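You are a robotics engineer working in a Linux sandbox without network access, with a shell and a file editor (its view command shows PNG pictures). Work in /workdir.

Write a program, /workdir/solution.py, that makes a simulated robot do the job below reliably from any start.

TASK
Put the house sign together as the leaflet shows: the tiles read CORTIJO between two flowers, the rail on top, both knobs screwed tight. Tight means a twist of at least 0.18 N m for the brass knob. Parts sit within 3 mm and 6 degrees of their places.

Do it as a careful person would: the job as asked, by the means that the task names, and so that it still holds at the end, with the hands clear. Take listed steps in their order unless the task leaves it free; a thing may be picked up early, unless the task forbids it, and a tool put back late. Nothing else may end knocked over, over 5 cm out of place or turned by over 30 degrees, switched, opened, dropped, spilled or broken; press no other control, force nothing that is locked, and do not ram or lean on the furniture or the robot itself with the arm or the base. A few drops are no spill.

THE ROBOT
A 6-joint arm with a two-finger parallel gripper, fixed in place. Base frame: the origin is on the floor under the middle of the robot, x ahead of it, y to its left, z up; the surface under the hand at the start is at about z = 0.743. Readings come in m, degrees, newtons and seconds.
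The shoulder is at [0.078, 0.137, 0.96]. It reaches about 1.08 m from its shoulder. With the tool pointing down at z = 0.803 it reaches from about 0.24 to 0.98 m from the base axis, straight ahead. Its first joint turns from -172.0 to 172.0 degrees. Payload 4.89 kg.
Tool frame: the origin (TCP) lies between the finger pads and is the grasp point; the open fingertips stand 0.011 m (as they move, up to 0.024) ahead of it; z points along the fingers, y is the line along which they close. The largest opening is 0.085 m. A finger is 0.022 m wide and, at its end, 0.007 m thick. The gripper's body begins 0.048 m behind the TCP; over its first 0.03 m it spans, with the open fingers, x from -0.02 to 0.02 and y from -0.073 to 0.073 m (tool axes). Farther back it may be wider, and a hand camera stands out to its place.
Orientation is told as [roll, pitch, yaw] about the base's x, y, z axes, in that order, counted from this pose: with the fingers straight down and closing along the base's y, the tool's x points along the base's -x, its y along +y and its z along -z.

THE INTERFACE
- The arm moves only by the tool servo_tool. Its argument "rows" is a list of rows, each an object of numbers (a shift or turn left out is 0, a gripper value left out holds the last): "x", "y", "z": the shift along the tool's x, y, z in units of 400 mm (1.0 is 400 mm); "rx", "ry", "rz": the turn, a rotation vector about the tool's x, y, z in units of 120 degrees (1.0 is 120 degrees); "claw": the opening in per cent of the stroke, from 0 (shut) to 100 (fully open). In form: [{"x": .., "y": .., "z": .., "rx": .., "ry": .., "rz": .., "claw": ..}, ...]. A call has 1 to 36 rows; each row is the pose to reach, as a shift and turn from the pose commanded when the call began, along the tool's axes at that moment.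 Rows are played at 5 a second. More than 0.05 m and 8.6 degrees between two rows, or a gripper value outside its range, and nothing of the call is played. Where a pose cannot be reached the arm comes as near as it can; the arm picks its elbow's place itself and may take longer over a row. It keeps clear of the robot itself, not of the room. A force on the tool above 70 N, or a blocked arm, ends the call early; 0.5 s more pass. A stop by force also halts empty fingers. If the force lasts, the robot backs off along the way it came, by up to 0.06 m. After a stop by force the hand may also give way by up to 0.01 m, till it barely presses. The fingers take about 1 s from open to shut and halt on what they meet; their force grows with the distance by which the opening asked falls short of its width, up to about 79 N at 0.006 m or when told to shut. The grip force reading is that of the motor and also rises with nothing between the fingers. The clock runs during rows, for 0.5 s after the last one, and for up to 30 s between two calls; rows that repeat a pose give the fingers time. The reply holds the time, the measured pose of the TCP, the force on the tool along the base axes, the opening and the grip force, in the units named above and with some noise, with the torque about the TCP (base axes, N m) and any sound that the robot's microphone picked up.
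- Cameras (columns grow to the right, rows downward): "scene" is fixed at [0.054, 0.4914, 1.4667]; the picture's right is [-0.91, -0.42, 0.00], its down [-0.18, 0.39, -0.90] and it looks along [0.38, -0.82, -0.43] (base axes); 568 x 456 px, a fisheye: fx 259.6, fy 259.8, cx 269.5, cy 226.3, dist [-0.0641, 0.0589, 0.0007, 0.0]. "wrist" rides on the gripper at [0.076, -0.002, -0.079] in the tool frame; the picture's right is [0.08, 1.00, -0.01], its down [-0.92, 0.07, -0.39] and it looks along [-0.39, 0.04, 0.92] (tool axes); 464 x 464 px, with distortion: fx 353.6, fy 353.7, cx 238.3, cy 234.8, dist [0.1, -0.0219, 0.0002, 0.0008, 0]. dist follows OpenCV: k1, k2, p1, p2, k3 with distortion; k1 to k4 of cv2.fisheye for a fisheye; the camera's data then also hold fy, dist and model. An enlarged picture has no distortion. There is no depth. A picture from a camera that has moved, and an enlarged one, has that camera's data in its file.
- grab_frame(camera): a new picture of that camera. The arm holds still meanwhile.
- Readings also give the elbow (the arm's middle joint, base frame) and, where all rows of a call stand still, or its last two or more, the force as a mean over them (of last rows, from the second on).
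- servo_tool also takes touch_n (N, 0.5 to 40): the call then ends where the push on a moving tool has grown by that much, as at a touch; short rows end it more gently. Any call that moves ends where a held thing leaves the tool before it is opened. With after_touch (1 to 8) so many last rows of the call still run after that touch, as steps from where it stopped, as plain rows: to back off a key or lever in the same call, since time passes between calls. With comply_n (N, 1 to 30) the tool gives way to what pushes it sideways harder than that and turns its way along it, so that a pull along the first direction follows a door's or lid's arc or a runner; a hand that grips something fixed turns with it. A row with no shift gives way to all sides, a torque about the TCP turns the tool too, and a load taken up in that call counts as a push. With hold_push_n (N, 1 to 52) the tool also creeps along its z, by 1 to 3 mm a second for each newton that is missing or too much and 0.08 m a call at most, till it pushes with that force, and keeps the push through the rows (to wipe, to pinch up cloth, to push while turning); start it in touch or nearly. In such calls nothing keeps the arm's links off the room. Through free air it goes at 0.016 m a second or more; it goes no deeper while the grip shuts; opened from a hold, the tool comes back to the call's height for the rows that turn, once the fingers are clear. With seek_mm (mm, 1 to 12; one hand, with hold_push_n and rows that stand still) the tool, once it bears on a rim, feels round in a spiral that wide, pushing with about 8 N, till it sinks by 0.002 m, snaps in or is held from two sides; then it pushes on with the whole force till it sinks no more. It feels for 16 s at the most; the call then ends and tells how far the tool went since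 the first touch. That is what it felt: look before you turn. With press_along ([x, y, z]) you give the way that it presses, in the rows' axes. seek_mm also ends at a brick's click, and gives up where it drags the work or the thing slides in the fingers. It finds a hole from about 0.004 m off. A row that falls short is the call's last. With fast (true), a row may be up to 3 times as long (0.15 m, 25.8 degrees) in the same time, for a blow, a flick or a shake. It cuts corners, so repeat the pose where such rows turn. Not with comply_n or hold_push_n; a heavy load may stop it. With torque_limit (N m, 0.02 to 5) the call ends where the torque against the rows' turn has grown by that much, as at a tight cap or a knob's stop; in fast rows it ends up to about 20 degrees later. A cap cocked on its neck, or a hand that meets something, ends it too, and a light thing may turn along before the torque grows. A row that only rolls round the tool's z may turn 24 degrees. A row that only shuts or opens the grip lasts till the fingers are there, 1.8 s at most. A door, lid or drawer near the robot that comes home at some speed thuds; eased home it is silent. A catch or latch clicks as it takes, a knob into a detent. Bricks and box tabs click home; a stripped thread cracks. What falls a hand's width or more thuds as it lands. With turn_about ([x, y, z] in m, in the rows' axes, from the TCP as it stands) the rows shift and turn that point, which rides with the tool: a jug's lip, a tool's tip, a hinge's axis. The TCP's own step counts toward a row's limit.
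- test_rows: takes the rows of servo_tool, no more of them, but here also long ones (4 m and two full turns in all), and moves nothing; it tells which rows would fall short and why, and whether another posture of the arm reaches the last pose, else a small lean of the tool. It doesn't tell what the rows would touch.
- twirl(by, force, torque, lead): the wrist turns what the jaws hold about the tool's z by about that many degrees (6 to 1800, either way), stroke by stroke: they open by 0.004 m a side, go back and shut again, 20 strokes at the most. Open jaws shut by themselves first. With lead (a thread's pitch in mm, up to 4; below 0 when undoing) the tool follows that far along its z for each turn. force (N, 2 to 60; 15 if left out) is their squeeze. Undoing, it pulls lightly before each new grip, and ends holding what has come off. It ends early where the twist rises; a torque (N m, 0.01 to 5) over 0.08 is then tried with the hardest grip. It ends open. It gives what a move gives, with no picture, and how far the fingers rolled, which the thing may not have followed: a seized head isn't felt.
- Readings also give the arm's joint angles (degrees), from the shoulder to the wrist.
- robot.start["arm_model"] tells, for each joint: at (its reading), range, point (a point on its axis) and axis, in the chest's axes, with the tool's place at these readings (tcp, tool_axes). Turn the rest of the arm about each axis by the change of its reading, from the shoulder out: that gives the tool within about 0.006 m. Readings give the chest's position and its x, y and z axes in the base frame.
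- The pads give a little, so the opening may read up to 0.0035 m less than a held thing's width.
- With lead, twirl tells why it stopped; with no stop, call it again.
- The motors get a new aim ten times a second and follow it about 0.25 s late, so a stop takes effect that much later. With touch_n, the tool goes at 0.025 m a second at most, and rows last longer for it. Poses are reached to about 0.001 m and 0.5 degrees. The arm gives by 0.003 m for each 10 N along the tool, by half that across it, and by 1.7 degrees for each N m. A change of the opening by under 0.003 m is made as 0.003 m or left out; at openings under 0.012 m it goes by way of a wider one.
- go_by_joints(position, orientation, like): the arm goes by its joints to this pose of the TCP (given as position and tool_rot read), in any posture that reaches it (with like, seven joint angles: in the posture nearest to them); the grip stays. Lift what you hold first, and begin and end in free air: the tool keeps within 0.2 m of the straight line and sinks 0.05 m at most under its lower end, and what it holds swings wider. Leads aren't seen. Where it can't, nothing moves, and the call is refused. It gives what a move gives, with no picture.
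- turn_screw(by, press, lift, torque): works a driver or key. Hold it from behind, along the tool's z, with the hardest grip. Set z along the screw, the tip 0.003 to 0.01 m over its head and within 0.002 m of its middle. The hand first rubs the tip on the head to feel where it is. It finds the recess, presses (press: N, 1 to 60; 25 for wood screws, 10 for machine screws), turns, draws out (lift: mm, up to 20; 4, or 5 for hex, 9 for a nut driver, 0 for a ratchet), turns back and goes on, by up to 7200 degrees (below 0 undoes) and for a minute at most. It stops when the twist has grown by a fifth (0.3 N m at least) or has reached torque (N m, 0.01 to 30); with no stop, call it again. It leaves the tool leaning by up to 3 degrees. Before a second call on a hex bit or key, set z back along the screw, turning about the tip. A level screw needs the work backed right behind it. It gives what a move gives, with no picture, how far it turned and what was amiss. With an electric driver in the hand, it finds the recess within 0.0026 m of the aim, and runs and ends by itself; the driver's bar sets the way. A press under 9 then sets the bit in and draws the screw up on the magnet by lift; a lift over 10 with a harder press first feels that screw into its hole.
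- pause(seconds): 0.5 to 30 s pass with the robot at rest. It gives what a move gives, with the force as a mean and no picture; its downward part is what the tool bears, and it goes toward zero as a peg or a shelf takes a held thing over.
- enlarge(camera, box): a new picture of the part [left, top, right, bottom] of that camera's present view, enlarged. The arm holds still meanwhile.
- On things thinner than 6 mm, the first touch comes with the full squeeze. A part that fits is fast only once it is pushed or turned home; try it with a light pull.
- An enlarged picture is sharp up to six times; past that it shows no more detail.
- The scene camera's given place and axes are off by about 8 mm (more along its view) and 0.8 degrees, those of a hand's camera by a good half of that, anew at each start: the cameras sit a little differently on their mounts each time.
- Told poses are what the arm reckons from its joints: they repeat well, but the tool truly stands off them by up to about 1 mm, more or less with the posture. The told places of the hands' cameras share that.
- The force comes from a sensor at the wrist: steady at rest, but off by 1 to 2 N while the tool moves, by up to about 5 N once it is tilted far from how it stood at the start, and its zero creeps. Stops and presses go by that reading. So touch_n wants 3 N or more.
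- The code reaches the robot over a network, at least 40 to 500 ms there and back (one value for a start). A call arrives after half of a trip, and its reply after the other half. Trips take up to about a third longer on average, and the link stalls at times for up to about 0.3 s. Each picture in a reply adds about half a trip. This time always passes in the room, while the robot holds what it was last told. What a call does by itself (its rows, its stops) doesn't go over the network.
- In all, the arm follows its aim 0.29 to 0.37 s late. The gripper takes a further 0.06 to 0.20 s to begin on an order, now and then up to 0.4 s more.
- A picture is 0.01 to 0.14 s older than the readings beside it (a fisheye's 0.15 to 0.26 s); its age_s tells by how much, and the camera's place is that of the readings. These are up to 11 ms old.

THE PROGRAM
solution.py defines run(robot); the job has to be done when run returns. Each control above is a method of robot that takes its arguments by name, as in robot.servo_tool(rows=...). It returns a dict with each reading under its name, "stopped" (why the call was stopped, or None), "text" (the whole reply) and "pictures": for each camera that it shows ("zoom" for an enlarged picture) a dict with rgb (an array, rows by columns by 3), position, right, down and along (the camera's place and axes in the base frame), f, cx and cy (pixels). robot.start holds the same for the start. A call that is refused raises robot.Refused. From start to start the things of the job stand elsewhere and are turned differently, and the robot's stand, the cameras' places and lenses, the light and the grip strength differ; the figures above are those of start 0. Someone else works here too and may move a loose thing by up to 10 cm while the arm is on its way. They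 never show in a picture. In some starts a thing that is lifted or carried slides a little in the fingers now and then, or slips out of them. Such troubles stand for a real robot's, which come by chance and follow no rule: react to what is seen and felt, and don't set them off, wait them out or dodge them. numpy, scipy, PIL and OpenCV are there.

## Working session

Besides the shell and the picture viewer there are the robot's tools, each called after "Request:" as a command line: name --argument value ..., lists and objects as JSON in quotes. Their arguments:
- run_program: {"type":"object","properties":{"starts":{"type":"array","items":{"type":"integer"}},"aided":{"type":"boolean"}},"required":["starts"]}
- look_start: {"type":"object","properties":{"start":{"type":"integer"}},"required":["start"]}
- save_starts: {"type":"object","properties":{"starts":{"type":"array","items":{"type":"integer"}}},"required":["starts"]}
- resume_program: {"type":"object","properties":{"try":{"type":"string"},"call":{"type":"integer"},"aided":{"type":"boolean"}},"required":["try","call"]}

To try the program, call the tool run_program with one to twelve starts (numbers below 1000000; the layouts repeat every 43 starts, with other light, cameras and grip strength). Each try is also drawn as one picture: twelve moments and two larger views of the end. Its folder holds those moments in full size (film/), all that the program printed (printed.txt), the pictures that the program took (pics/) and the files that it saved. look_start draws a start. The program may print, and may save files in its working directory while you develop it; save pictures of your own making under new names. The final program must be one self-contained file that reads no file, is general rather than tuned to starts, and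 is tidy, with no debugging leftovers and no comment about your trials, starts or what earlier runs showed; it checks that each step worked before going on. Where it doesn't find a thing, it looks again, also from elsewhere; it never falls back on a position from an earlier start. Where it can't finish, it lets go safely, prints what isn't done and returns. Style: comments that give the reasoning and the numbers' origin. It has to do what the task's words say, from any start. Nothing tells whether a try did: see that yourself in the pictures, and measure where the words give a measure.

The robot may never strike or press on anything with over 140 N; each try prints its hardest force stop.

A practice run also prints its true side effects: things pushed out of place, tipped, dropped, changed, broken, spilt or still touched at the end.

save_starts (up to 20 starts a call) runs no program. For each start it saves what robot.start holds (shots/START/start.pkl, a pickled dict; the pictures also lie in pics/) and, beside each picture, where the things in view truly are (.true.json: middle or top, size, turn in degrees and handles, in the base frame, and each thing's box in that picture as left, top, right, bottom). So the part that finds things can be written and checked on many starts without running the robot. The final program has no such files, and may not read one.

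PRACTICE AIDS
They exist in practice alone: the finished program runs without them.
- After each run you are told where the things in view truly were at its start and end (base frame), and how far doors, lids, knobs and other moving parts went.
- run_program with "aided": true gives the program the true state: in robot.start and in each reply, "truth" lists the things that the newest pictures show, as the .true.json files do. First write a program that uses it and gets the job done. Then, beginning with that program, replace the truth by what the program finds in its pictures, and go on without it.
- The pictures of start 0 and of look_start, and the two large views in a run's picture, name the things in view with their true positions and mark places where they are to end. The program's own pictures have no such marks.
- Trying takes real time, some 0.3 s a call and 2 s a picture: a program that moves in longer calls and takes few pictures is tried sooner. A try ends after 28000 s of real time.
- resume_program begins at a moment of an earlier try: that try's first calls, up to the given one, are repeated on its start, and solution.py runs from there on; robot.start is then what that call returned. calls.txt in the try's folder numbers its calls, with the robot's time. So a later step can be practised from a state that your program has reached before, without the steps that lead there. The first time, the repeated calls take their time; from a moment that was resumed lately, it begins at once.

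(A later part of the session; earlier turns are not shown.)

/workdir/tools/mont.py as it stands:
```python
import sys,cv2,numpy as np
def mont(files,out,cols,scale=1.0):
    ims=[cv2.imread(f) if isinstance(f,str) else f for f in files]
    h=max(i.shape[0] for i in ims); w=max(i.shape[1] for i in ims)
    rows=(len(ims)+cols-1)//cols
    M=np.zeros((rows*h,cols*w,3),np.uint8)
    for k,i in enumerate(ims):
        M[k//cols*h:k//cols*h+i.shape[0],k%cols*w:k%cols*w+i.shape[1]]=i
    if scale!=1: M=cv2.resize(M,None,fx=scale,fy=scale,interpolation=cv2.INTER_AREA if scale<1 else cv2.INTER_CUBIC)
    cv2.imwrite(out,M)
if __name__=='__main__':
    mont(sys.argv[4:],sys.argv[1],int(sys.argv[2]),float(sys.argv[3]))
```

```bash
cd /workdir && cat src/90_job.py dev/hooks.py; cat tools/log.sh tools/see.py tools/ed.py
```

```text
# ---------------------------------------------------------------- the job

THREAD_PITCH = 1 * MM  # M6
TIGHT = 0.33  # N m: the 0.18 asked for, and 0.15 by which the reading chatters


class Job:
    """The leaflet's steps. Each one checks its result, and can be tried again after Trouble."""

    def __init__(self, robot):
        self.arm = Arm(robot)
        self.bench = Bench(self.arm, Lens(self.arm))
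        self.scout = Scout(self.bench)
        self.hand = Hand(self.scout)

    def steps(self):
        yield "finding the parts", self.scout.take_stock
        yield "bringing the frame within reach", self.bring_frame_near
        for number, name in enumerate(SIGN):
            yield f"tile {number + 1} ({name})", partial(self.set_tile, number)
        yield "the rail", self.set_rail
        for end, side in ((-1, "left"), (1, "right")):
            yield f"starting the {side} knob", partial(self.start_knob, end)
            yield f"tightening the {side} knob", partial(self.tighten_knob, end)
        yield "the last check of the tiles", self.proofread

    def seat(self, x, z, yaw=0):
        """A pose in the frame's coordinates, from nominal millimetres."""
        return upright(np.array([x, 0, z]) * MM * self.bench.frame.scale, yaw)

    def over(self, seat, along=0):
        """Carries the held part over its seat. Returns the seat's pose as it is seen from there,
        which takes out the arm's own error. Only near an end does that show how far along it is."""
        bench, frame = self.bench, self.bench.frame
        view = self.hand.carry(frame.pose * seat)
        seen = fit(frame.moved(frame.pose), [view], (3, 1.5, 1), (along, 2, 0, 0, 0, 0, 0),
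                   bench.assembly(frame)[1:] + bench.in_hand(), frame.pose.R)
        print('  over', (frame.pose.into(seen.pose.p) * 1000).round(1), '%.2f' % seen.match)  #DEV
        if not seen.seen(0.2):  # iron on iron is faint, the more so in the hand's shadow
            self.scout.lose(frame)
            raise Trouble("the frame isn't where it was")
        return seen.pose * seat

    def accept(self, key, part, seat):
        """Enters a part as fitted if it was seen well within the 3 mm and 6 degrees allowed."""
        place = self.bench.frame.pose * seat
        print('  accept', part.name, (place.into(part.pose.p) * 1000).round(1), turn_of(place.R.T @ part.pose.R).round(1), '%.2f' % part.match)  #DEV
        if not part.seen(0.1):
            self.scout.lose(part)
            raise Trouble(f"the {part.name} isn't seen in its place")
        if norm(part.middle - part.moved(place).middle) > 2.2 * MM or part.pose.angle_to(place) > 4:
            raise Trouble(f"the {part.name} doesn't sit right")
        self.bench.loose.remove(part)
        self.bench.fitted[key] = part.moved(seat)

    def bring_frame_near(self):
        """The knobs can only be turned with the fingers straight down, so the frame may have to come nearer."""
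        bench, frame = self.bench, self.bench.frame
        if stud_overreach(self.arm, frame) < 0:
            return
        goals = list(islice(nearer_places(bench), 8))
        plan = best_plan(bench, frame, frame_grasps(frame), goals)
        if not plan:
            raise Trouble("there is no room to bring the frame nearer")
        goal = goals[plan[2]]
        self.hand.pick(frame, plan[1])
        bench.go(self.hand.tool_for(goal).shifted(plan[1].lift * Z), step=0.01, degrees=2)
        self.hand.insert(goal, 0.015, 5 * MM, 10, [(0, 0, 0)])
        bench.note_place(self.hand.release(goal))
        self.scout.check_frame()
        if stud_overreach(self.arm, bench.frame) > 0:
            raise Trouble("a stud is still out of reach")

    def see_tile(self, tile):
        """A tile in the frame as a view of its face shows it: where it sits, and what it reads."""
        bench = self.bench
        screens = [other for other in bench.assembly(bench.frame) if norm(other.pose.p - tile.pose.p) > 5 * MM]
        view = self.scout.inspect(tile.out(FACE[::12, ::15]), slanting(tile.pose.yaw + 90, 42), 0.03, screens=screens)
        # The walls hold it in y. Its glazed border could pass for its top, but it reads only at its true height.
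        for rise in (0, 4, 8, 12):
            seen = fit(tile.moved(tile.pose.shifted(rise * MM * Z)), [view], (3, 1.5, 1), (3, 0, 3, 0, 4, 0, 0),
                       screens, tile.pose.R)
            seen.name = read_face(seen, [view], screens)
            if seen.name in SIGN:
                break
        return seen

    def set_tile(self, number):
        seat = self.seat((number - len(SIGN) // 2) * PITCH, POCKET_FLOOR)
        self.hand.fetch(SIGN[number], [self.bench.frame.pose * seat])
        goal = self.over(seat)
        # A pocket leaves half a millimetre all round. A tile that rubs in it drops home when it is let go.
        self.hand.insert(goal, 31 * MM, 4 * MM, 7, [(0, 0, 0), (1, 0, 0), (-1, 0, 0), (0, 1, 0), (0, -1, 0),
                                                    (2, 0, 0), (-2, 0, 0), (3.5, 0, 0), (-3.5, 0, 0)])
        tile = self.hand.release(goal)
        seen = self.see_tile(tile)
        tile.pose, tile.match = seen.pose, seen.match * (seen.name == tile.name)
        self.accept(("tile", number), tile, seat)

    def set_rail(self):
        self.scout.check_frame()
        bench, frame = self.bench, self.bench.frame
        rail = next(thing for thing in bench.loose if thing.shape is RAIL)
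        if not self.scout.measure(rail, others=bench.things()).seen(0.1):
            self.scout.lose(rail)
            raise Trouble("the rail isn't where it was")
        seats = [self.seat(0, POST_TOP, yaw) for yaw in (0, 180)]  # it fits either way round
        seat = seats[self.hand.fetch("rail", [frame.pose * seat for seat in seats])]
        goal = self.over(seat)
        # The holes find the studs from 1.5 mm off; on a stud's tip the rail stops 15 mm high.
        shifts = sorted(product((0, -2, 2, -4, 4), (0, -1.5, 1.5), (0, -0.5, 0.5)),
                        key=lambda shift: norm(np.array(shift) * (1, 1.5, 4.5)))
        self.hand.insert(goal, 25 * MM, 6 * MM, 6, shifts[:21])
        rail = self.hand.release(goal)
        side = min((-90, 90), key=lambda side: abs(wrap(rail.pose.yaw + side - self.arm.bearing(rail.pose.p))))
        views = [self.scout.inspect(rail.out(end * STUD * MM * X), slanting(rail.pose.yaw + side, 45), 0.04)
                 for end in (-1, 1)]
        fit(frame, views, (3, 1.5, 1), ON_TABLE, bench.assembly(frame) + [rail])
        rail.pose = frame.pose * seat
        self.accept("rail", fit(rail, views, (4, 2, 1), (2, 0, 5, 0, 1, 0, 0), axes=rail.pose.R), seat)

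    def start_knob(self, end):
        """Sets a knob on a stud and gives it the first turn without letting go."""
        self.scout.check_frame()
        arm, bench, frame = self.arm, self.bench, self.bench.frame
        height = STUD_TOP - 5.5  # its countersink takes in that much of the stud before the threads meet
        first = arm.posture(Pose(frame.out(end * STUD * MM * X), DOWN))[1]
        seat = self.seat(end * STUD, height, first + 160 - frame.pose.yaw)  # with the last joint wound right back
        self.hand.fetch("knob", [frame.pose * seat])
        goal = self.over(seat, along=2)
        tool = self.hand.tool_for(goal)
        if self.hand.lower(goal, 11 * MM, 4) > 2 * MM:
            arm.play([arm.pose] * 3, hold_push_n=8, seek_mm=3)
            show(arm, '  seek'); print('  ', ((arm.pose.p - tool.p) * 1000).round(1), arm.reply['text'][:300])  #DEV
        if not -5 * MM < arm.pose.p[2] - tool.p[2] < 2 * MM:
            raise Trouble("the knob doesn't go onto the stud")
        arm.spin(165 - arm.roll, 10, hold_push_n=4, torque_limit=0.2)
        show(arm, '  turned'); print('  ', ((arm.pose.p - tool.p) * 1000).round(1), arm.reply['stopped'])  #DEV
        # A light pull: a thread that has taken holds the hand back. 7 N would lift that end of the sign.
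        arm.move(arm.pose.shifted(1 * MM * Z))
        if arm.move(arm.pose.shifted(5 * MM * Z), step=0.5 * MM, touch_n=5):
            raise Trouble("the knob's thread hasn't taken")
        show(arm, '  pulled'); print('  ', ((arm.pose.p - tool.p) * 1000).round(1), arm.reply['stopped'])  #DEV
        knob = self.hand.release(goal)
        bench.loose.remove(knob)
        bench.fitted["knob", end] = knob.moved(seat)

    def knob_gap(self, end):
        """How far the knob's foot is seen above the rail."""
        bench, frame = self.bench, self.bench.frame
        knob = bench.fitted["knob", end]
        centre = knob.moved(frame.pose * knob.pose).middle
        views = [self.scout.inspect(centre, slanting(self.arm.bearing(centre) + yaw, 40), 0.035) for yaw in (-60, 60)]
        seat = frame.pose * self.seat(end * STUD, POST_TOP + RAIL_THICK)
        seen = best_of(fit(knob.moved(seat.shifted(rise * MM * Z)), views, (4, 2, 1), (3, 3, 3, 0, 0, 0, 0))
                       for rise in (0, 5))
        print('  gap', (seat.into(seen.pose.p) * 1000).round(1), '%.2f' % seen.match)  #DEV
        if not seen.seen(0.1):
            del bench.fitted["knob", end]
            self.scout.lose(seen)
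            raise Trouble("the knob isn't on its stud")
        return seen.pose.p[2] - seat.p[2]

    def tighten_knob(self, end):
        """Strokes with a soft grip, which slips harmlessly when the knob comes down on the rail,
        then small steps with the hardest grip until the twist is there."""
        if ("knob", end) not in self.bench.fitted:
            self.start_knob(end)
        self.scout.check_frame()
        arm, bench, frame = self.arm, self.bench, self.bench.frame
        width = 24.8 * MM * frame.scale
        place = frame.out(np.array([end * STUD, 0, POST_TOP + RAIL_THICK + 4]) * MM) + tip_reach(width) * Z
        tool = Pose(place, pointing(arm.posture(Pose(place, DOWN))[1] + 165))

        def regrip(opening):
            arm.grip(width + 12 * MM)
            arm.spin(-165 - arm.roll)
            bench.go(tool)
            if abs(arm.grip(opening) - width) > 3.5 * MM:
                raise Trouble(f"the fingers shut to {arm.opening / MM:.1f} mm at the knob")

        bench.travel(bench.raised(tool), width + 16 * MM)
        try:
            bench.go(tool, step=5 * MM, touch_n=6)
            for _ in range(12):  # seven turns bring it down
                regrip(width - 1.5 * MM)
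                free = arm.spin(330, 15, THREAD_PITCH, torque_limit=0.1)
                print('  stroke', arm.roll, arm.opening, arm.reply['grip_force'], arm.force, arm.torque, arm.reply['stopped'])  #DEV
                if not free and "torque" in arm.reply["stopped"]:
                    break
            arm.grip(width + 12 * MM)
            arm.spin(-165 - arm.roll)
            arm.feel()
            zero, twists = arm.torque[2], [0, 0]
            regrip(0)
            while min(twists[-2:]) < TIGHT and twists[-1] < 1.7 * TIGHT:
                if arm.roll > 160:
                    raise Trouble("the knob turns on without getting tight")
                arm.spin(2 if max(twists[-3:]) > 0.08 else 5)  # the twist rises by 0.02 N m a degree
                twists.append(arm.torque[2] - zero)
            print('  twists', np.round(twists[2:], 2), zero)  #DEV
        finally:
            arm.grip(width + 16 * MM)
            arm.move(arm.drawn_in(arm.pose.shifted(0.045 * Z)), step=0.012)
        if self.knob_gap(end) > 2 * MM:
            raise Trouble("the knob is stiff but not down on the rail")
        print(f"Knob tightened to {min(twists[-2:]):.2f} N m.")

    def proofread(self):
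        self.scout.check_frame()
        for number, name in enumerate(SIGN):
            tile = self.bench.fitted["tile", number]
            if self.see_tile(tile.moved(self.bench.frame.pose * tile.pose)).name != name:
                raise Trouble(f"tile {number + 1} reads wrong")

    def attempt(self, name, step):
        """Tries a step up to five times. Tells whether it worked."""
        for tries in range(5):
            try:
                self.hand.put_away()
                if tries == 2:
                    self.bench.loose = []  # something else may have moved: see everything afresh
                self.scout.take_stock()
                step()
                return True
            except (Trouble, self.arm.robot.Refused) as trouble:
                print(f"Trouble with {name}: {trouble}.")
        return False

    def withdraw(self):
        """Ends with empty fingers, high up between the robot and the work."""
        try:
            self.hand.put_away()
            bearing = self.arm.bearing(self.arm.wrist(self.arm.pose))
            self.bench.travel(Pose(self.arm.around(0.55, bearing, self.bench.table + 0.3), pointing(bearing, 10)))
        except (Trouble, self.arm.robot.Refused) as trouble:
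            print(f"The hand could not be taken clear: {trouble}.")


def run(robot):
    job = Job(robot)
    steps = list(job.steps())
    while steps and job.attempt(*steps[0]):
        steps.pop(0)
    job.withdraw()
    print("Not done: " + ", ".join(name for name, _ in steps) + "." if steps else "The sign is put together.")

# ---- development hooks
import pickle, time, traceback
SHOTS=[]; TAG=['']; JOB=[]; FITS=[]; CALLS=[0]
np.set_printoptions(suppress=True,precision=4,linewidth=200)
_look=Lens.look
def look(self,*a,**k):
    rob=self.arm.robot; box={}
    class P:
        def enlarge(s,**kk): box['r']=rob.enlarge(**kk); return box['r']
    self.arm.robot=P()
    try: v=_look(self,*a,**k)
    finally: self.arm.robot=rob
    st=[f.name for f in traceback.extract_stack()[:-1]]
    SHOTS.append(dict(pic=box['r']['pictures']['zoom'],truth=box['r'].get('truth'),tool=(v.tool.p,v.tool.R),opening=self.arm.opening,mount=(self.mount.p,self.mount.R),tag=[n for n in st if n not in ('inspect','<listcomp>','sweep','w')][-1],stack=st[-5:]))
    v.index=len(SHOTS)-1
    return v
Lens.look=look
_fit=fit
def fit(thing,views,*a,**k):
    p0=thing.pose; _fit(thing,views,*a,**k)
    st=[f.name for f in traceback.extract_stack()[:-1] if f.name not in ('<genexpr>','best_of','<listcomp>')]
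    FITS.append(dict(by=st[-1],shape=[n for n,v in globals().items() if v is thing.shape][:1],views=[getattr(v,'index',-1) for v in views],p0=(p0.p,p0.R),p=(thing.pose.p,thing.pose.R),scale=thing.scale,match=thing.match,name=thing.name))
    return thing
def save(**extra): pickle.dump(dict(shots=SHOTS,fits=FITS,**extra),open('shots.pkl','wb'))
def T(r,name): return [t for t in r['truth'] if name in t['name']]
def show(a,tag=''):
    r=a.reply
    print(tag,r['clock'],r['position'],r['tool_rot'],'F',r.get('mean force',r['contact_force']),'T',r['torque'],'w',r['gripper_width'],r['grip_force'],extras(r) or '')
def extras(r): return {k:v for k,v in r.items() if k not in ('mean force','clock','position','tool_rot','contact_force','torque','gripper_width','grip_force','stopped','text','joint angles','elbow','chest position','chest axes','truth','pictures','arm_model') and not k.startswith('joints allow')}
def wrapm(cls,name,before=None,after=None):
    f=getattr(cls,name)
    def w(self,*a,**k):
        if before: before(self,*a,**k)
        r=f(self,*a,**k)
        if after: after(self,r,*a,**k)
        return r
    setattr(cls,name,w)
T0=time.time()
def _note(self,r,reply):
    CALLS[0]+=1
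    e={k:v for k,v in extras(reply).items() if 'changed by as much' not in str(v) and 'torque grew' not in str(v)}
    if e: print('   !',CALLS[0]+len(SHOTS),reply['clock'],reply['position'],reply['gripper_width'],str(e)[:170])
wrapm(Arm,'note',after=_note)
wrapm(Job,'__init__',after=lambda s,r,*a:JOB.append(s))
def tp(t): return dict(shape=[n for n,v in globals().items() if v is t.shape][0],p=t.pose.p.round(5).tolist(),r=turn_of(t.pose.R).round(3).tolist(),s=round(float(t.scale),5),name=t.name)
STATES=[]
def state(j):
    b=j.bench
    return dict(call=CALLS[0]+len(SHOTS),table=float(b.table),mount=(b.lens.mount.p.tolist(),turn_of(b.lens.mount.R).tolist()),bearing=j.scout.bearing and float(j.scout.bearing),frame=b.frame and tp(b.frame),loose=[tp(t) for t in b.loose],holders=[tp(t) for t in b.holders],fitted={k:tp(t) for k,t in b.fitted.items()},top=b.top.outline.tolist(),room=b.room.outline.tolist())
def _att(s,name,step):
    STATES.append(dict(state(s),step=name)); print('==',name,'call',CALLS[0]+len(SHOTS),'pic',len(SHOTS),'t',s.arm.reply['clock'],'real %.0f'%(time.time()-T0))
wrapm(Job,'attempt',before=_att)
def near_truth(t):
    for s in SHOTS[::-1]:
        c=[u for u in s['truth'] or [] if norm(np.array(u['centre'][:2])-t.middle[:2])<0.015 and 'holder' not in u['name']]
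        if c: return '| true %s %s yaw %s tilt %s z %s'%(c[0]['name'],((t.middle-c[0]['centre'])[:2]*1000).round(1),c[0]['yaw'],c[0]['tilt'],c[0]['foot_top_z'][0])
    return ''
def desc(t): return '%s %s yaw %.1f up %.2f m %.2f %s'%(t.name,t.pose.p,t.pose.yaw if t.stands else heading(t.pose.R[:,2]),t.pose.R[2,2],t.match,near_truth(t))
wrapm(Scout,'enter',before=lambda s,t:print('  enter',len(SHOTS),desc(t)))
wrapm(Scout,'find_frame',after=lambda s,r,*a:print('  frame',s.bench.frame and (desc(s.bench.frame),round(float(s.bench.frame.scale),4)),'table %.4f'%s.bench.table))
wrapm(Scout,'spot_frame',after=lambda s,r:print('  bearing %.1f'%r))
def lastfit():
    f=FITS[-1]; return '%s %s m %.2f'%((Pose(*f['p0']).into(f['p'][0])*1000).round(1),turn_of(f['p0'][1].T@f['p'][1]).round(2),f['match'])
wrapm(Scout,'measure',after=lambda s,r,*a,**k:print('  measure',r.name,lastfit()))
def _g(s,thing,point,yaw,width,gap,depth,lift,tilt=0,lean=0,cost=0.0): s.d='x%d g%.0f d%.0f t%d l%d'%(point[0],gap,depth,tilt,lean)
wrapm(Grasp,'__init__',before=_g)
wrapm(Hand,'pick',after=lambda s,r,t,g:print('  picked',t.name,g.d,'look',lastfit(),'w %.1f'%((s.arm.opening-g.width)*1000)))
def true_hold(b):
    t=b.in_hand()[0]; c=[u for u in SHOTS[-1]['truth'] or [] if norm(np.array(u['centre'])-t.middle)<0.03]
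    if not c: return ''
    d=(c[0]['centre']-t.middle)@t.pose.R*1000-[0,0,{KNOB:4.5,RAIL:-3.75}.get(t.shape,0)]
    return 'TRUE %s tilt %s'%(d.round(1),c[0]['tilt'])+(' SLIP' if norm(d)>2.8 or 1<c[0]['tilt']<88 else '')
_run=run
def run(robot):
    try: _run(robot)
    finally:
        try:
            JOB[0].bench.lens.look()
        finally: save(states=STATES)
        print('real %.0f'%(time.time()-T0),'pics',len(SHOTS),'calls',CALLS[0])
#!/bin/bash
grep -v "changed by as much.*{" /workdir/runs/$1/printed.txt | sed -e 's/stopped in row [0-9]*: the force on the tool changed.*/touch/' -e 's/; the commanded pose.*//' | cut -c1-${2:-150}
"""see.py run idx... : montage of pictures with the best fit that used each; 'ls' lists the pictures"""
import sys; sys.path.insert(0,'/workdir/tools')
from off import *
def thing(f,k='p'): return Thing(globals()[f['shape'][0]],Pose(*f[k]),f['scale'],f['name'])
def pic(L,V,i,size=360,g=0.8):
    F=[f for f in L.D['fits'] if i in f['views'] and f['shape'] and len(f['views'])<=3]
    f=max(F,key=lambda f:f['match']) if F else None
    im=draw(V[i],[thing(f)] if f else [],gamma=g)
    return label(cv2.resize(im,(size,size),interpolation=cv2.INTER_AREA),'%d %s %s'%(i,V[i].tag,'%.2f'%f['match'] if f else ''))
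if __name__=='__main__':
    ims=[]
    for w in sys.argv[1:]:
        if 'start' in w: a,L,V=load('runs/'+w,True)
        elif w=='ls':
            import itertools
            print(' '.join('%s:%d-%d'%(k,g[0].index,g[-1].index) for k,g in ((k,list(g)) for k,g in itertools.groupby(V,key=lambda v:v.tag)))[:1800])
        else: ims.append(pic(L,V,int(w)))
    if ims: mont(ims,'/tmp/a.png',min(5,len(ims)))
import glob
def sub(old,new,count=1):
    hits=[p for p in sorted(glob.glob('/workdir/src/*.py')+['/workdir/dev/hooks.py']) if old in open(p).read()]
    assert len(hits)==1 or (hits and count==0),(hits,old[:80])
    for p in hits:
        s=open(p).read(); assert count==0 or s.count(old)==count,(s.count(old),old[:80])
        open(p,'w').write(s.replace(old,new))
def span(a,b,new):
    hits=[p for p in sorted(glob.glob('/workdir/src/*.py')) if a in open(p).read()]
    assert len(hits)==1,(hits,a); s=open(hits[0]).read(); i=s.index(a); j=s.index(b,i+1) if b else len(s)
    open(hits[0],'w').write(s[:i]+new+s[j:])
```

```bash
cd /workdir && ls runs | tail -12; ls runs/018_start13; tools/log.sh 018_start13 170 | sed -n '/== the rail/,$p' | head -60; cat tools/off.py
```

```text
016_start6
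017_start6
018_start0
018_start1
018_start10
018_start13
018_start16
018_start21
018_start33
018_start36
018_start4
018_start6
calls.txt
film
film.png
pics
printed.txt
shots.pkl
solution.py
== the rail call 227 pic 71 t 533.2 real 352
  measure frame [-0.3  0.2  0. ] [ 0.    0.   -0.01] m 0.92
  measure rail [ 0.3 -0.1  0. ] [0.   0.   0.01] m 0.94
  picked rail x0 g8 d6 t0 l0 look [ 0.  -0.5  0. ] [0. 0. 0.] m 0.89 w -0.1
  hold [-0.  -0.  -0.6] [ 0.   0.1 -0. ] 0.95 0.96 [-0.  -0.1 -0. ] TRUE [-0.1  0.1 -0.2] tilt 0
  over [0.  0.1 0. ] 0.95
  lower [-0.  -0.4 -0.3] touch
  accept rail [ 0.3 -0.   3.1] [-0.   0.3 -0. ] 0.81
Trouble with the rail: the rail doesn't sit right.
  measure frame [0.4 2.3 0. ] [0.   0.   0.17] m 0.72
  measure rail [-0.6 -2.9 -0. ] [-0.   -0.    0.14] m 0.84
  picked rail x0 g8 d6 t0 l0 look [0.  0.2 0. ] [0. 0. 0.] m 0.90 w -0.1
  hold [ 0.  -0.  -2.3] [ 0. -1. -0.] 0.71 0.81 [ 0. -0.  0.] TRUE [ 0.3  0.3 -3. ] tilt 0 SLIP
  over [0.  0.1 0. ] 0.93
  lower [-0.5  0.5  3. ] touch
  accept rail [-0.6 -0.   2.3] [-0.   0.2  0. ] 0.84
Trouble with the rail: the rail doesn't sit right.
  enter 94 knob [ 0.8371 -0.0867  0.743 ] yaw 0.0 up 1.00 m 0.82 | true brass knob [0.1 0.3] yaw -114.0 tilt 0 z 0.743
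Trouble with the rail: there is no place for the camera to look from.
Trouble with the rail: there is no place for the camera to look from.
Trouble with the rail: there is no place for the camera to look from.
Not done: the rail, starting the left knob, tightening the left knob, starting the right knob, tightening the right knob, the last check of the tiles.
real 559 pics 148 calls 261
"""offline harness: loads src/*.py into this namespace and rebuilds Views from shots.pkl"""
import glob,pickle,sys,os,json,time
sys.path.insert(0,'/workdir/tools')
from mont import mont
for _f in sorted(glob.glob('/workdir/src/*.py')): exec(compile(open(_f).read(),_f,'exec'))
np.set_printoptions(suppress=True,precision=2,linewidth=170)
class FakeRobot:
    def __init__(s,n): s.start=pickle.load(open(f'/workdir/shots/{n}/start.pkl','rb'))
    def grab_frame(s,camera): return s.start
def load(run,mounted=False):
    n=int(run.rstrip('/').split('start')[1].split('_')[0])
    a=Arm(FakeRobot(n if os.path.exists(f'/workdir/shots/{n}') else 0)); L=Lens(a)
    D=pickle.load(open(run+'/shots.pkl','rb')); V=[]
    if mounted: L.mount=Pose(*D['shots'][-1]['mount']); L.doubt=1*MM
    for i,s in enumerate(D['shots']):
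        v=View(s['pic'],L,Pose(*s['tool']),s['opening']); v.tag=s['tag']; v.truth=s['truth']; v.stack=s['stack']; v.index=i; v.opening=s['opening']; V.append(v)
    L.bracket=V[0].tool.inverse()*V[0].told; L.D=D
    return a,L,V
def truths(V):
    d={}
    for v in V:
        for t in v.truth or []: d[t['name']+str(np.round(t['centre'],2))]=t
    return list(d.values())
def bgr(v,gamma=1,mask=False):
    im=(255*(np.clip(v.rgb if hasattr(v,'rgb') else v,0,255)[...,::-1]/255.)**gamma).astype(np.uint8).copy()
    if mask: cv2.drawContours(im,cv2.findContours(v.clear,cv2.RETR_LIST,cv2.CHAIN_APPROX_NONE)[0],-1,(255,255,0),1)
    return im
def gray(a,lo,hi): return np.clip((a-lo)/(hi-lo)*255,0,255).astype(np.uint8)[...,None].repeat(3,2)
def label(im,t): cv2.putText(im,str(t),(3,14),0,0.5,(255,255,255),3); cv2.putText(im,str(t),(3,14),0,0.5,(0,0,0),1); return im
def draw(v,things,k=1,gamma=1,crop=None,col=(0,255,0)):
    im=cv2.resize(bgr(v,gamma),None,fx=k,fy=k,interpolation=cv2.INTER_CUBIC)
    for t in things:
        P,_=t.shape.edges(t.into(v.pose.p))
        for u in v.project(t.out(P)):
            if abs(u).max()<1e4: cv2.circle(im,tuple(np.rint(((u+.5)*k-.5)*8).astype(int)),9,col,-1,cv2.LINE_AA,3)
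    return im
def load8(n):
    a,L,V=load(f'runs/008_start{n}'); p,R,z=pickle.load(open('tools/M008.pkl','rb'))[n]; L.mount=Pose(p,R); return a,L,V,z
def from_truth(t,s):
    c=np.array(t['centre']); z=t['foot_top_z'][0]; n=t['name']
    if 'frame' in n: return Thing(FRAME,upright([*c[:2],z],t['yaw']),s,n)
    if n.endswith('tile'): return Thing(TILE,upright([*c[:2],z],t['yaw']),s,n.split()[-2])
    if 'rail' in n: return Thing(RAIL,upright([*c[:2],z+RAIL_LIP*MM*s],t['yaw']),s,n)
    if 'knob' in n:
        if t['tilt']<45: return Thing(KNOB,upright([*c[:2],z],t['yaw']),s,n)
```

```bash
cd /workdir && tools/log.sh 018_start0 150 | head -150
```

```text
== finding the parts call 1 pic 0 t 0.0 real 1
  bearing 26.0
  measure frame [ 0.2 -0.8  0. ] [ 0.   0.  -0.1] m 0.94
  frame ('frame [0.6945 0.3156 0.7432] yaw 26.4 up 1.00 m 0.94 | true iron sign frame [-0.5 -0.4] yaw 26.0 tilt 0 z 0.743', 1.066) table 0.7432
  measure rail [-1.  -0.7  0. ] [ 0.    0.   -0.27] m 0.80
  enter 25 rail [0.8438 0.6582 0.7512] yaw 70.8 up 1.00 m 0.80 | true top rail [-1.2 -0.8] yaw -109.0 tilt 0 z 0.743
  enter 27 knob [ 0.9277 -0.0248  0.7432] yaw 0.0 up 1.00 m 0.73 | true brass knob [-1.3  0.2] yaw -81.0 tilt 0 z 0.743
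  enter 29 knob [0.8873 0.0872 0.7432] yaw 0.0 up 1.00 m 0.79 | true brass knob [-0.7  0.2] yaw -105.0 tilt 0 z 0.743
  enter 31 I [0.7115 0.4545 0.7493] yaw 82.9 up 1.00 m 0.93 | true letter i tile [-1.5  0.5] yaw 83.0 tilt 0 z 0.749
  enter 31 C [0.7213 0.5474 0.7491] yaw -95.7 up 1.00 m 0.91 | true letter c tile [-0.7 -0.6] yaw -96.0 tilt 0 z 0.749
  enter 32 flower [0.7313 0.6407 0.7489] yaw -98.1 up 1.00 m 0.87 | true flower tile [-0.7 -0.3] yaw -99.0 tilt 0 z 0.749
  enter 32 T [0.7164 0.501  0.7492] yaw -95.8 up 1.00 m 0.90 | true letter t tile [-1.6 -0. ] yaw -96.0 tilt 0 z 0.749
  enter 33 O [0.7287 0.0372 0.7497] yaw -69.4 up 1.00 m 0.89 | true letter o tile [-1.3  0.2] yaw -70.0 tilt 0 z 0.749
  enter 33 R [0.7264 0.5941 0.749 ] yaw -96.9 up 1.00 m 0.87 | true letter r tile [-0.6  0.1] yaw -97.0 tilt 0 z 0.749
  enter 34 flower [0.6821 0.1714 0.7497] yaw -71.0 up 1.00 m 0.91 | true flower tile [-0.9  0.4] yaw -71.0 tilt 0 z 0.749
  enter 35 J [0.7133 0.0819 0.7496] yaw 108.8 up 1.00 m 0.91 | true letter j tile [-0.7 -0.1] yaw 109.0 tilt 0 z 0.749
  enter 35 O [0.6978 0.1268 0.7496] yaw 110.4 up 1.00 m 0.89 | true letter o tile [-1.2 -0.2] yaw 110.0 tilt 0 z 0.749
== bringing the frame within reach call 73 pic 35 t 156.7 real 150
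== tile 1 (flower) call 73 pic 35 t 156.7 real 150
  picked flower x0 g7 d9 t0 l0 look [0.1 0.7 0. ] [0.   0.   0.19] m 0.94 w 0.4
  hold [-0.8 -0.   1. ] [-0.  -0.6  0. ] 0.84 0.96 [0.  0.2 0. ] TRUE [-0.2 -0.4  0.2] tilt 0
  over [-0.   0.7  0. ] 0.92
  lower [0.4 0.9 9.2] touch
  lower [-0.   0.4  0.2] touch
  accept flower [0.3 0.7 0.3] [-0.  -0.2 -0. ] 0.96
== tile 2 (C) call 94 pic 39 t 197.8 real 175
  picked C x0 g7 d9 t0 l0 look [0.2 0.7 0. ] [ 0.    0.   -0.23] m 0.92 w 0.4
  hold [-0.2  0.   0.2] [-0.   0.3 -0. ] 0.90 0.94 [ 0.  -0.2  0. ] TRUE [-0.6  0.2  0.8] tilt 1
  over [0.  0.7 0. ] 0.90
  lower [-0.5 -0.2  9.3] touch
  lower [ 1.  -0.1 -0.4] touch
  accept C [1.1 0.7 0.4] [ 0.  -0.1 -0. ] 0.96
== tile 3 (O) call 115 pic 43 t 242.8 real 202
  picked O x0 g7 d9 t0 l0 look [0.2 0.1 0. ] [ 0.    0.   -0.19] m 0.94 w 0.4
  hold [-0.2  0.  -0.6] [0.  0.8 0. ] 0.86 0.95 [ 0.   0.1 -0. ] TRUE [ 0.  -0.6 -0.2] tilt 0
  over [0.  0.9 0. ] 0.92
  lower [ 0.7  0.3 -0.1] touch
  accept O [-0.5  0.9  0.5] [ 0. -0.  0.] 0.94
== tile 4 (R) call 132 pic 47 t 274.3 real 220
  picked R x0 g7 d9 t0 l0 look [0.7 0.7 0. ] [ 0.    0.   -0.29] m 0.94 w 0.4
  hold [-1.1  0.   1. ] [ 0.  -0.5  0. ] 0.72 0.96 [ 0.  -0.4  0. ] TRUE [-0.6 -0.5  0.7] tilt 0
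  over [0.  0.7 0. ] 0.98
  lower [-0.1 -0.2  8.8] touch
  lower [ 0.5 -0.2 -0.5] touch
  accept R [-0.9  0.7  0.5] [ 0.   0.1 -0. ] 0.96
== tile 5 (T) call 153 pic 51 t 320.5 real 248
  picked T x0 g7 d9 t0 l0 look [0.2 0.7 0. ] [ 0.    0.   -0.15] m 0.94 w 0.4
  hold [ 0.2 -0.  -1.1] [-0.   1.2  0. ] 0.95 0.91 [-0.   0.2 -0. ] TRUE [ 0.2 -0.7  0.5] tilt 0
  over [-0.   0.8  0. ] 0.96
  lower [ 0.9  0.1 -0.4] None
  accept T [-0.1  0.8 -0.1] [ 0.  -0.1 -0. ] 0.96
== tile 6 (I) call 170 pic 55 t 358.9 real 270
  picked I x0 g7 d9 t0 l0 look [-0.3 -0.8  0. ] [ 0.    0.   -0.39] m 0.96 w 0.4
  hold [ 1.6 -0.   3.8] [-0.  -3.9 -0. ] 0.80 0.92 [-0.  -0.2 -0. ] TRUE [ 1.  -0.4  0.3] tilt 0
  over [0.  0.4 0. ] 0.97
  lower [ 0.4  0.1 -0.4] touch
  accept I [0.4 0.4 0.5] [-0.   0.1  0. ] 0.97
== tile 7 (J) call 188 pic 59 t 400.4 real 295
  picked J x0 g7 d9 t0 l0 look [ 0.2 -0.   0. ] [0.   0.   0.72] m 0.94 w 0.4
  hold [-1.5  0.   3.9] [-0.  -1.4 -0. ] 0.86 0.92 [0.  0.3 0. ] TRUE [ 0.3 -0.4 -0.2] tilt 0
  over [-0.   1.1  0. ] 0.91
  lower [-0.1 -0.  -0.1] touch
  accept J [-0.7  1.1  0.1] [0.  0.1 0. ] 0.96
== tile 8 (O) call 205 pic 63 t 433.1 real 316
  picked O x0 g7 d9 t0 l0 look [0.5 0.7 0. ] [ 0.    0.   -0.01] m 0.96 w 0.4
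  hold [-0.5  0.   0.3] [-0.  -0.2 -0. ] 0.84 0.95 [ 0.  -0.1  0. ] TRUE [-0.3 -0.2 -0.2] tilt 0
  over [-0.   0.7  0. ] 0.88
  lower [ 1.2  0.1 -0.1] None
  accept O [-0.5  0.7  0.4] [-0.   0.4  0. ] 0.95
== tile 9 (flower) call 222 pic 67 t 471.2 real 338
  picked flower x0 g7 d9 t-8 l0 look [0.7 0.8 0. ] [ 0.    0.   -0.27] m 0.92 w 0.4
  hold [-0.6  0.   1.4] [-0.  -0.8  0. ] 0.79 0.95 [-0.   0.1 -0. ] TRUE [ 0.1 -0.4  0.5] tilt 1
  over [-0.   0.9  0. ] 0.94
  lower [-1.3 -0.   9. ] touch
  lower [ 0.1 -0.2 -0.6] touch
  accept flower [ 0.1  0.9 -0.1] [ 0.   0.1 -0. ] 0.96
== the rail call 244 pic 71 t 523.1 real 371
  measure frame [-0.4  0.9  0. ] [ 0.    0.   -0.01] m 0.94
  measure rail [0.4 0.  0. ] [ 0.    0.   -0.09] m 0.80
  picked rail x0 g8 d6 t-36 l0 look [-0.  -0.2  0. ] [0. 0. 0.] m 0.89 w 0.1
  hold [-0.   0.  -2.5] [ 0.  -0.7 -0. ] 0.92 0.98 [-0.  -0.4  0. ] TRUE [ 1.6  0.2 -0.6] tilt 0
  over [ 0.  -0.7  0. ] 0.93
  lower [0.7 0.6 0.1] touch
  accept rail [ 1.  -0.   0.3] [-0.  -0.1  0. ] 0.90
== starting the left knob call 272 pic 79 t 582.7 real 407
  measure frame [-0.6 -0.2  0. ] [ 0.    0.   -0.02] m 0.93
  picked knob x0 g9 d8 t0 l0 look [-1.  -0.5  0. ] [0. 0. 0.] m 0.94 w -0.3
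  hold [ 0.4  0.  -0.5] [-0.  -0.4  0. ] 0.93 0.96 [-0.   0.4  0. ] TRUE [-0.5  0.1 -0.6] tilt 0
  over [-0. -0.  0.] 0.96
  lower [-0.7 -0.2 -1.5] touch
  turned 617.2 [0.5414, 0.2409, 0.858] [0.1, 0.0, -153.0] F [-0.1, 1.1, 3.4] T [-0.05, 0.04, 0.02] w 0.0261 79.4 
   [ 0.6  0.2 -2.3] None
  pulled 619.8 [0.5414, 0.2409, 0.858] [0.1, 0.0, -152.8] F [-0.5, 0.2, -0.1] T [-0.06, -0.01, -0.02] w 0.0261 78.7 {'stopped in row 6': "the force on
   [ 0.6  0.2 -2.3] touch
== tightening the left knob call 294 pic 84 t 622.6 real 442
  measure frame [ 0.2 -0.6  0. ] [ 0.    0.   -0.06] m 0.93
  stroke 164.9 0.0264 19.9 [0.1 0.7 0.5] [-0.11  0.03  0.02] None
  stroke 165.2 0.0261 8.0 [-0.3  0.8 -0.1] [-0.08 -0.04  0.02] None
  stroke 165.3 0.0261 8.4 [-0.5  0.6 -0.4] [-0.03  0.02  0.02] None
  stroke 164.9 0.0264 21.2 [-0.1  0.8  0.5] [-0.05  0.02  0.02] None
   ! 326 698.7 [0.5409, 0.2406, 0.8539] 0.0261 {'stopped in row 3': 'the held thing left the tool
  stroke -123.2 0.0261 8.2 [0.  1.3 0.4] [-0.07 -0.02  0.03] stopped in row 3: the held thing left the tool
  stroke 0.6 0.0264 8.6 [-0.3  1.3  0.5] [-0.16  0.01 -0.16] stopped in row 13: the torque grew by the amount asked
  twists [0.26 0.36 0.4 ] 0.01
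  gap [-0.5  0.6  0.4] 0.78
Knob tightened to 0.36 N m.
== starting the right knob call 347 pic 88 t 733.7 real 530
  measure frame [-0.8  0.7  0. ] [0.   0.   0.07] m 0.89
  picked knob x0 g9 d8 t0 l0 look [-0.3  0.2  0. ] [0. 0. 0.] m 0.95 w -0.0
  hold [ 0.4 -0.  -0.3] [ 0.  -0.4 -0. ] 0.94 0.95 [-0.  0. -0.] TRUE [-1.2  0.7  0.5] tilt 1
  over [ 0.5 -0.4  0. ] 0.88
  lower [ 0.3 -0.3 -1.7] touch
  turned 770.9 [0.8475, 0.3925, 0.8574] [-0.6, -0.2, -147.9] F [-4.2, -1.2, 3.8] T [-0.06, 0.0, 0.02] w 0.0264 78.8 
   [-0.5  0.1 -2.8] None
  pulled 773.9 [0.8475, 0.3926, 0.8574] [-0.5, -0.1, -147.7] F [-0.1, 0.6, 0.2] T [-0.08, 0.04, -0.01] w 0.0264 78.5 {'stopped in row 8': "the force o
   [-0.5  0.2 -2.8] touch
== tightening the right knob call 369 pic 93 t 776.7 real 569
  measure frame [-0.4 -0.8  0. ] [ 0.    0.   -0.01] m 0.93
   ! 380 802.7 [0.8472, 0.3927, 0.8533] 0.0264 {'stopped in row 1': 'the held thing left the tool
   ! 381 804.6 [0.8474, 0.3929, 0.8529] 0.0261 {'stopped in row 6': 'the held thing left the tool
  stroke -78.3 0.0261 5.7 [0.5 1.  0.7] [-0.09  0.04  0.01] stopped in row 6: the held thing left the tool
  stroke 164.9 0.0261 7.1 [ 2.8  4.4 -0.2] [-0.06  0.05  0.02] None
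  stroke 165.1 0.0264 21.0 [0.  0.8 0.4] [-0.07  0.02  0.02] None
  stroke 165.0 0.0264 8.9 [0.4 0.9 0.3] [-0.05  0.09  0.02] None
  stroke 164.8 0.0261 7.7 [-0.3  2.   0.3] [-0.15  0.01  0.02] None
  stroke -33.3 0.0264 21.1 [-0.2  0.6  0.3] [-0.1  -0.01 -0.13] stopped in row 11: the torque grew by the amount asked
  twists [0.22 0.28 0.3  0.3  0.42 0.49] 0.0
  gap [-0.2 -0.4  0.5] 0.83
Knob tightened to 0.42 N m.
== the last check of the tiles call 426 pic 97 t 894.7 real 665
  measure frame [-1.   0.4  0. ] [ 0.    0.   -0.19] m 0.94
The sign is put together.
real 682 pics 109 calls 341
```

```bash
cd /workdir && python tools/see.py 018_start13 ls 71 72 76 77 78 79 80 81 82 84
```

```text
spot_frame:0-4 survey:5-18 measure:19-20 find_frame:21-22 measure:23-24 examine_knob:25-28 read:29-34 pick:35-35 carry:36-37 see_tile:38-38 pick:39-39 carry:40-41 see_tile:42-42 pick:43-43 carry:44-45 see_tile:46-46 pick:47-47 carry:48-49 see_tile:50-50 pick:51-51 carry:52-53 see_tile:54-54 pick:55-55 carry:56-57 see_tile:58-58 pick:59-59 carry:60-61 see_tile:62-62 pick:63-63 carry:64-65 see_tile:66-66 pick:67-67 carry:68-69 see_tile:70-70 measure:71-74 pick:75-75 carry:76-76 set_rail:77-78 measure:79-82 pick:83-83 carry:84-84 set_rail:85-86 take_stock:87-91 examine_knob:92-101 survey:102-115 measure:116-116 survey:117-130 measure:131-131 survey:132-145 measure:146-146 run:147-147
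```

View /tmp/a.png

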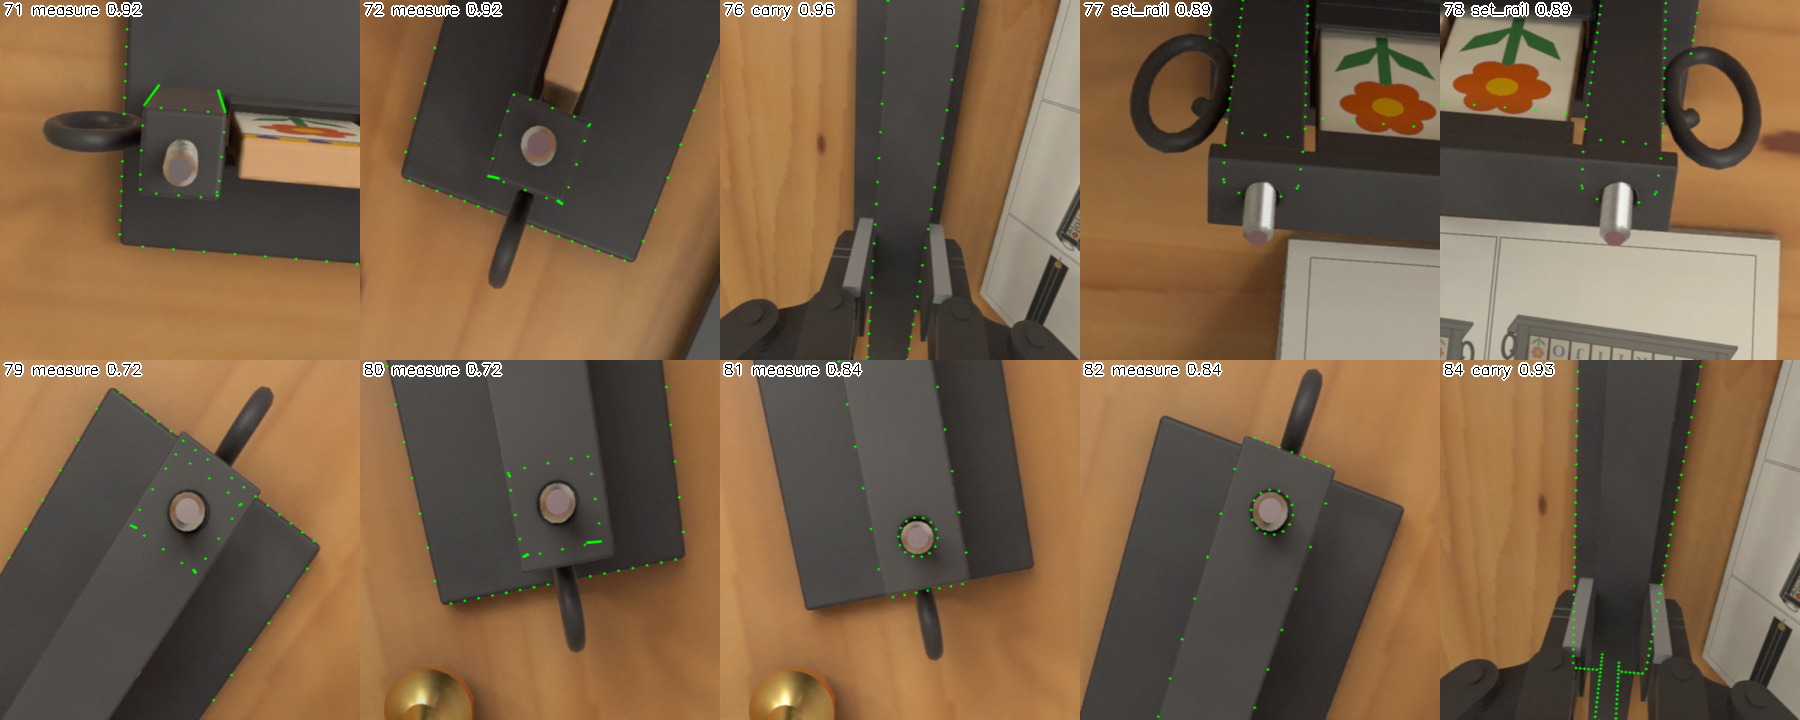

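```bash
cd /workdir && for s in 0 1 4 6 10 13 16 21 33 36; do echo "--- $s"; tools/log.sh 018_start$s 160 | grep -E "Trouble|SLIP|sound|thud|click|seek" | head -14; done
```

```text
--- 0
--- 1
  hold [ 0.4  0.  -9.8] [-0.  -0.8  0. ] 0.45 0.89 [-0.  -0.4  0. ] TRUE [ -0.4  -0.2 -10.4] tilt 1 SLIP
  seek 931.9 [0.8408, 0.2695, 0.8598] [-0.1, 0.9, 170.1] F [0.27, -0.06, 7.33] T [-0.05, -0.02, 0.03] w 0.0264 43.8 {'the tool went since the first touch': [0.0
--- 4
--- 6
Trouble with tile 5 (T): the T doesn't go down into its place.
  hold [ 1.6  0.  -5.2] [ 0.  -0.7 -0. ] 0.60 0.65 [ 0.  -0.2 -0. ] TRUE [-2.1  0.2 -7.8] tilt 2 SLIP
  hold [ 1.1  0.  -5.4] [-0.  -0.5 -0. ] 0.76 0.68 [ 0.  -0.4  0. ] TRUE [-2.4  0.2 -7. ] tilt 2 SLIP
  hold [-0.1  0.  -6.3] [ 0.  -0.1 -0. ] 0.65 0.72 [-0.   0.1  0. ] TRUE [-2.4  1.3 -7.1] tilt 2 SLIP
  hold [-4.  -0.  -8.2] [0.  2.5 0. ] 0.78 0.95 [0.  0.5 0. ] TRUE [-2.7  0.8 -7.1] tilt 2 SLIP
Trouble with tile 5 (T): the T doesn't sit right.
Trouble with tile 5 (T): not found: T.
Trouble with tile 5 (T): not found: T.
Trouble with tile 5 (T): not found: T.
--- 10
  hold [-0.   0.  -0.9] [-0.  -0.2 -0. ] 0.98 0.99 [0.  0.3 0. ] TRUE [-0.4  0.4  0.1] tilt 4 SLIP
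Trouble with the rail: the rail doesn't sit right.
  hold [ 0. -0. -3.] [-0.   1.4 -0. ] 0.81 0.98 [-0.   0.4  0. ] TRUE [ 1.   0.2 -2.8] tilt 0 SLIP
--- 13
  hold [-1.1  0.  -4.1] [ 0.  -0.3 -0. ] 0.49 0.90 [-0.  -0.1  0. ] TRUE [-0.6  0.1 -7.4] tilt 0 SLIP
Trouble with the rail: the rail doesn't sit right.
  hold [ 0.  -0.  -2.3] [ 0. -1. -0.] 0.71 0.81 [ 0. -0.  0.] TRUE [ 0.3  0.3 -3. ] tilt 0 SLIP
Trouble with the rail: the rail doesn't sit right.
Trouble with the rail: there is no place for the camera to look from.
Trouble with the rail: there is no place for the camera to look from.
Trouble with the rail: there is no place for the camera to look from.
--- 16
Trouble with the rail: a move ended early: stopped in row 4: the held thing left the tool
Trouble with the rail: the rail doesn't sit right.
Trouble with the rail: not found: rail.
Trouble with the rail: not found: rail.
Trouble with the rail: not found: rail.
--- 21
  hold [ 0.  -0.  -3.2] [ 0.   8.3 -0. ] 0.67 0.68 [-0.  -0.5  0. ] TRUE [-0.7 -0.3 -3. ] tilt 10 SLIP
Trouble with the rail: the rail doesn't sit right.
  hold [ 0.   0.  -2.1] [0. 1. 0.] 0.81 0.92 [ 0.   0.1 -0. ] TRUE [-0.7 -0.1 -2.8] tilt 0 SLIP
Trouble with the rail: the rail doesn't sit right.
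Trouble with the rail: not found: rail.
Trouble with the rail: not found: rail.
Trouble with the rail: not found: rail.
--- 33
  seek 655.2 [0.8852, 0.3662, 0.8415] [0.1, 0.0, 175.0] F [-0.12, 0.32, 6.03] T [0.08, -0.02, -0.02] w 0.0232 52.6 {'the tool went since the first touch': [-0.0
Trouble with starting the right knob: the knob isn't where it was.
  seek 988.1 [0.8201, 0.0672, 0.8422] [-0.3, 0.5, 155.0] F [0.19, 0.12, 7.57] T [-0.09, 0.03, -0.02] w 0.0232 53.3 {'the tool went since the first touch': [0.00
Trouble with the last check of the tiles: the frame isn't where it was.
--- 36
  hold [ 0.   0.  -0.9] [-0.   3.5 -0. ] 0.81 0.97 [ 0.   0.4 -0. ] TRUE [-0.1 -0.3 -1.2] tilt 4 SLIP
Trouble with the rail: the rail doesn't sit right.
  seek 602.9 [0.5704, 0.2776, 0.8401] [-0.1, 0.2, 174.4] F [-0.85, -0.2, 7.89] T [-0.11, -0.13, 0.01] w 0.0231 33.4 {'the tool went since the first touch': [0.0
```

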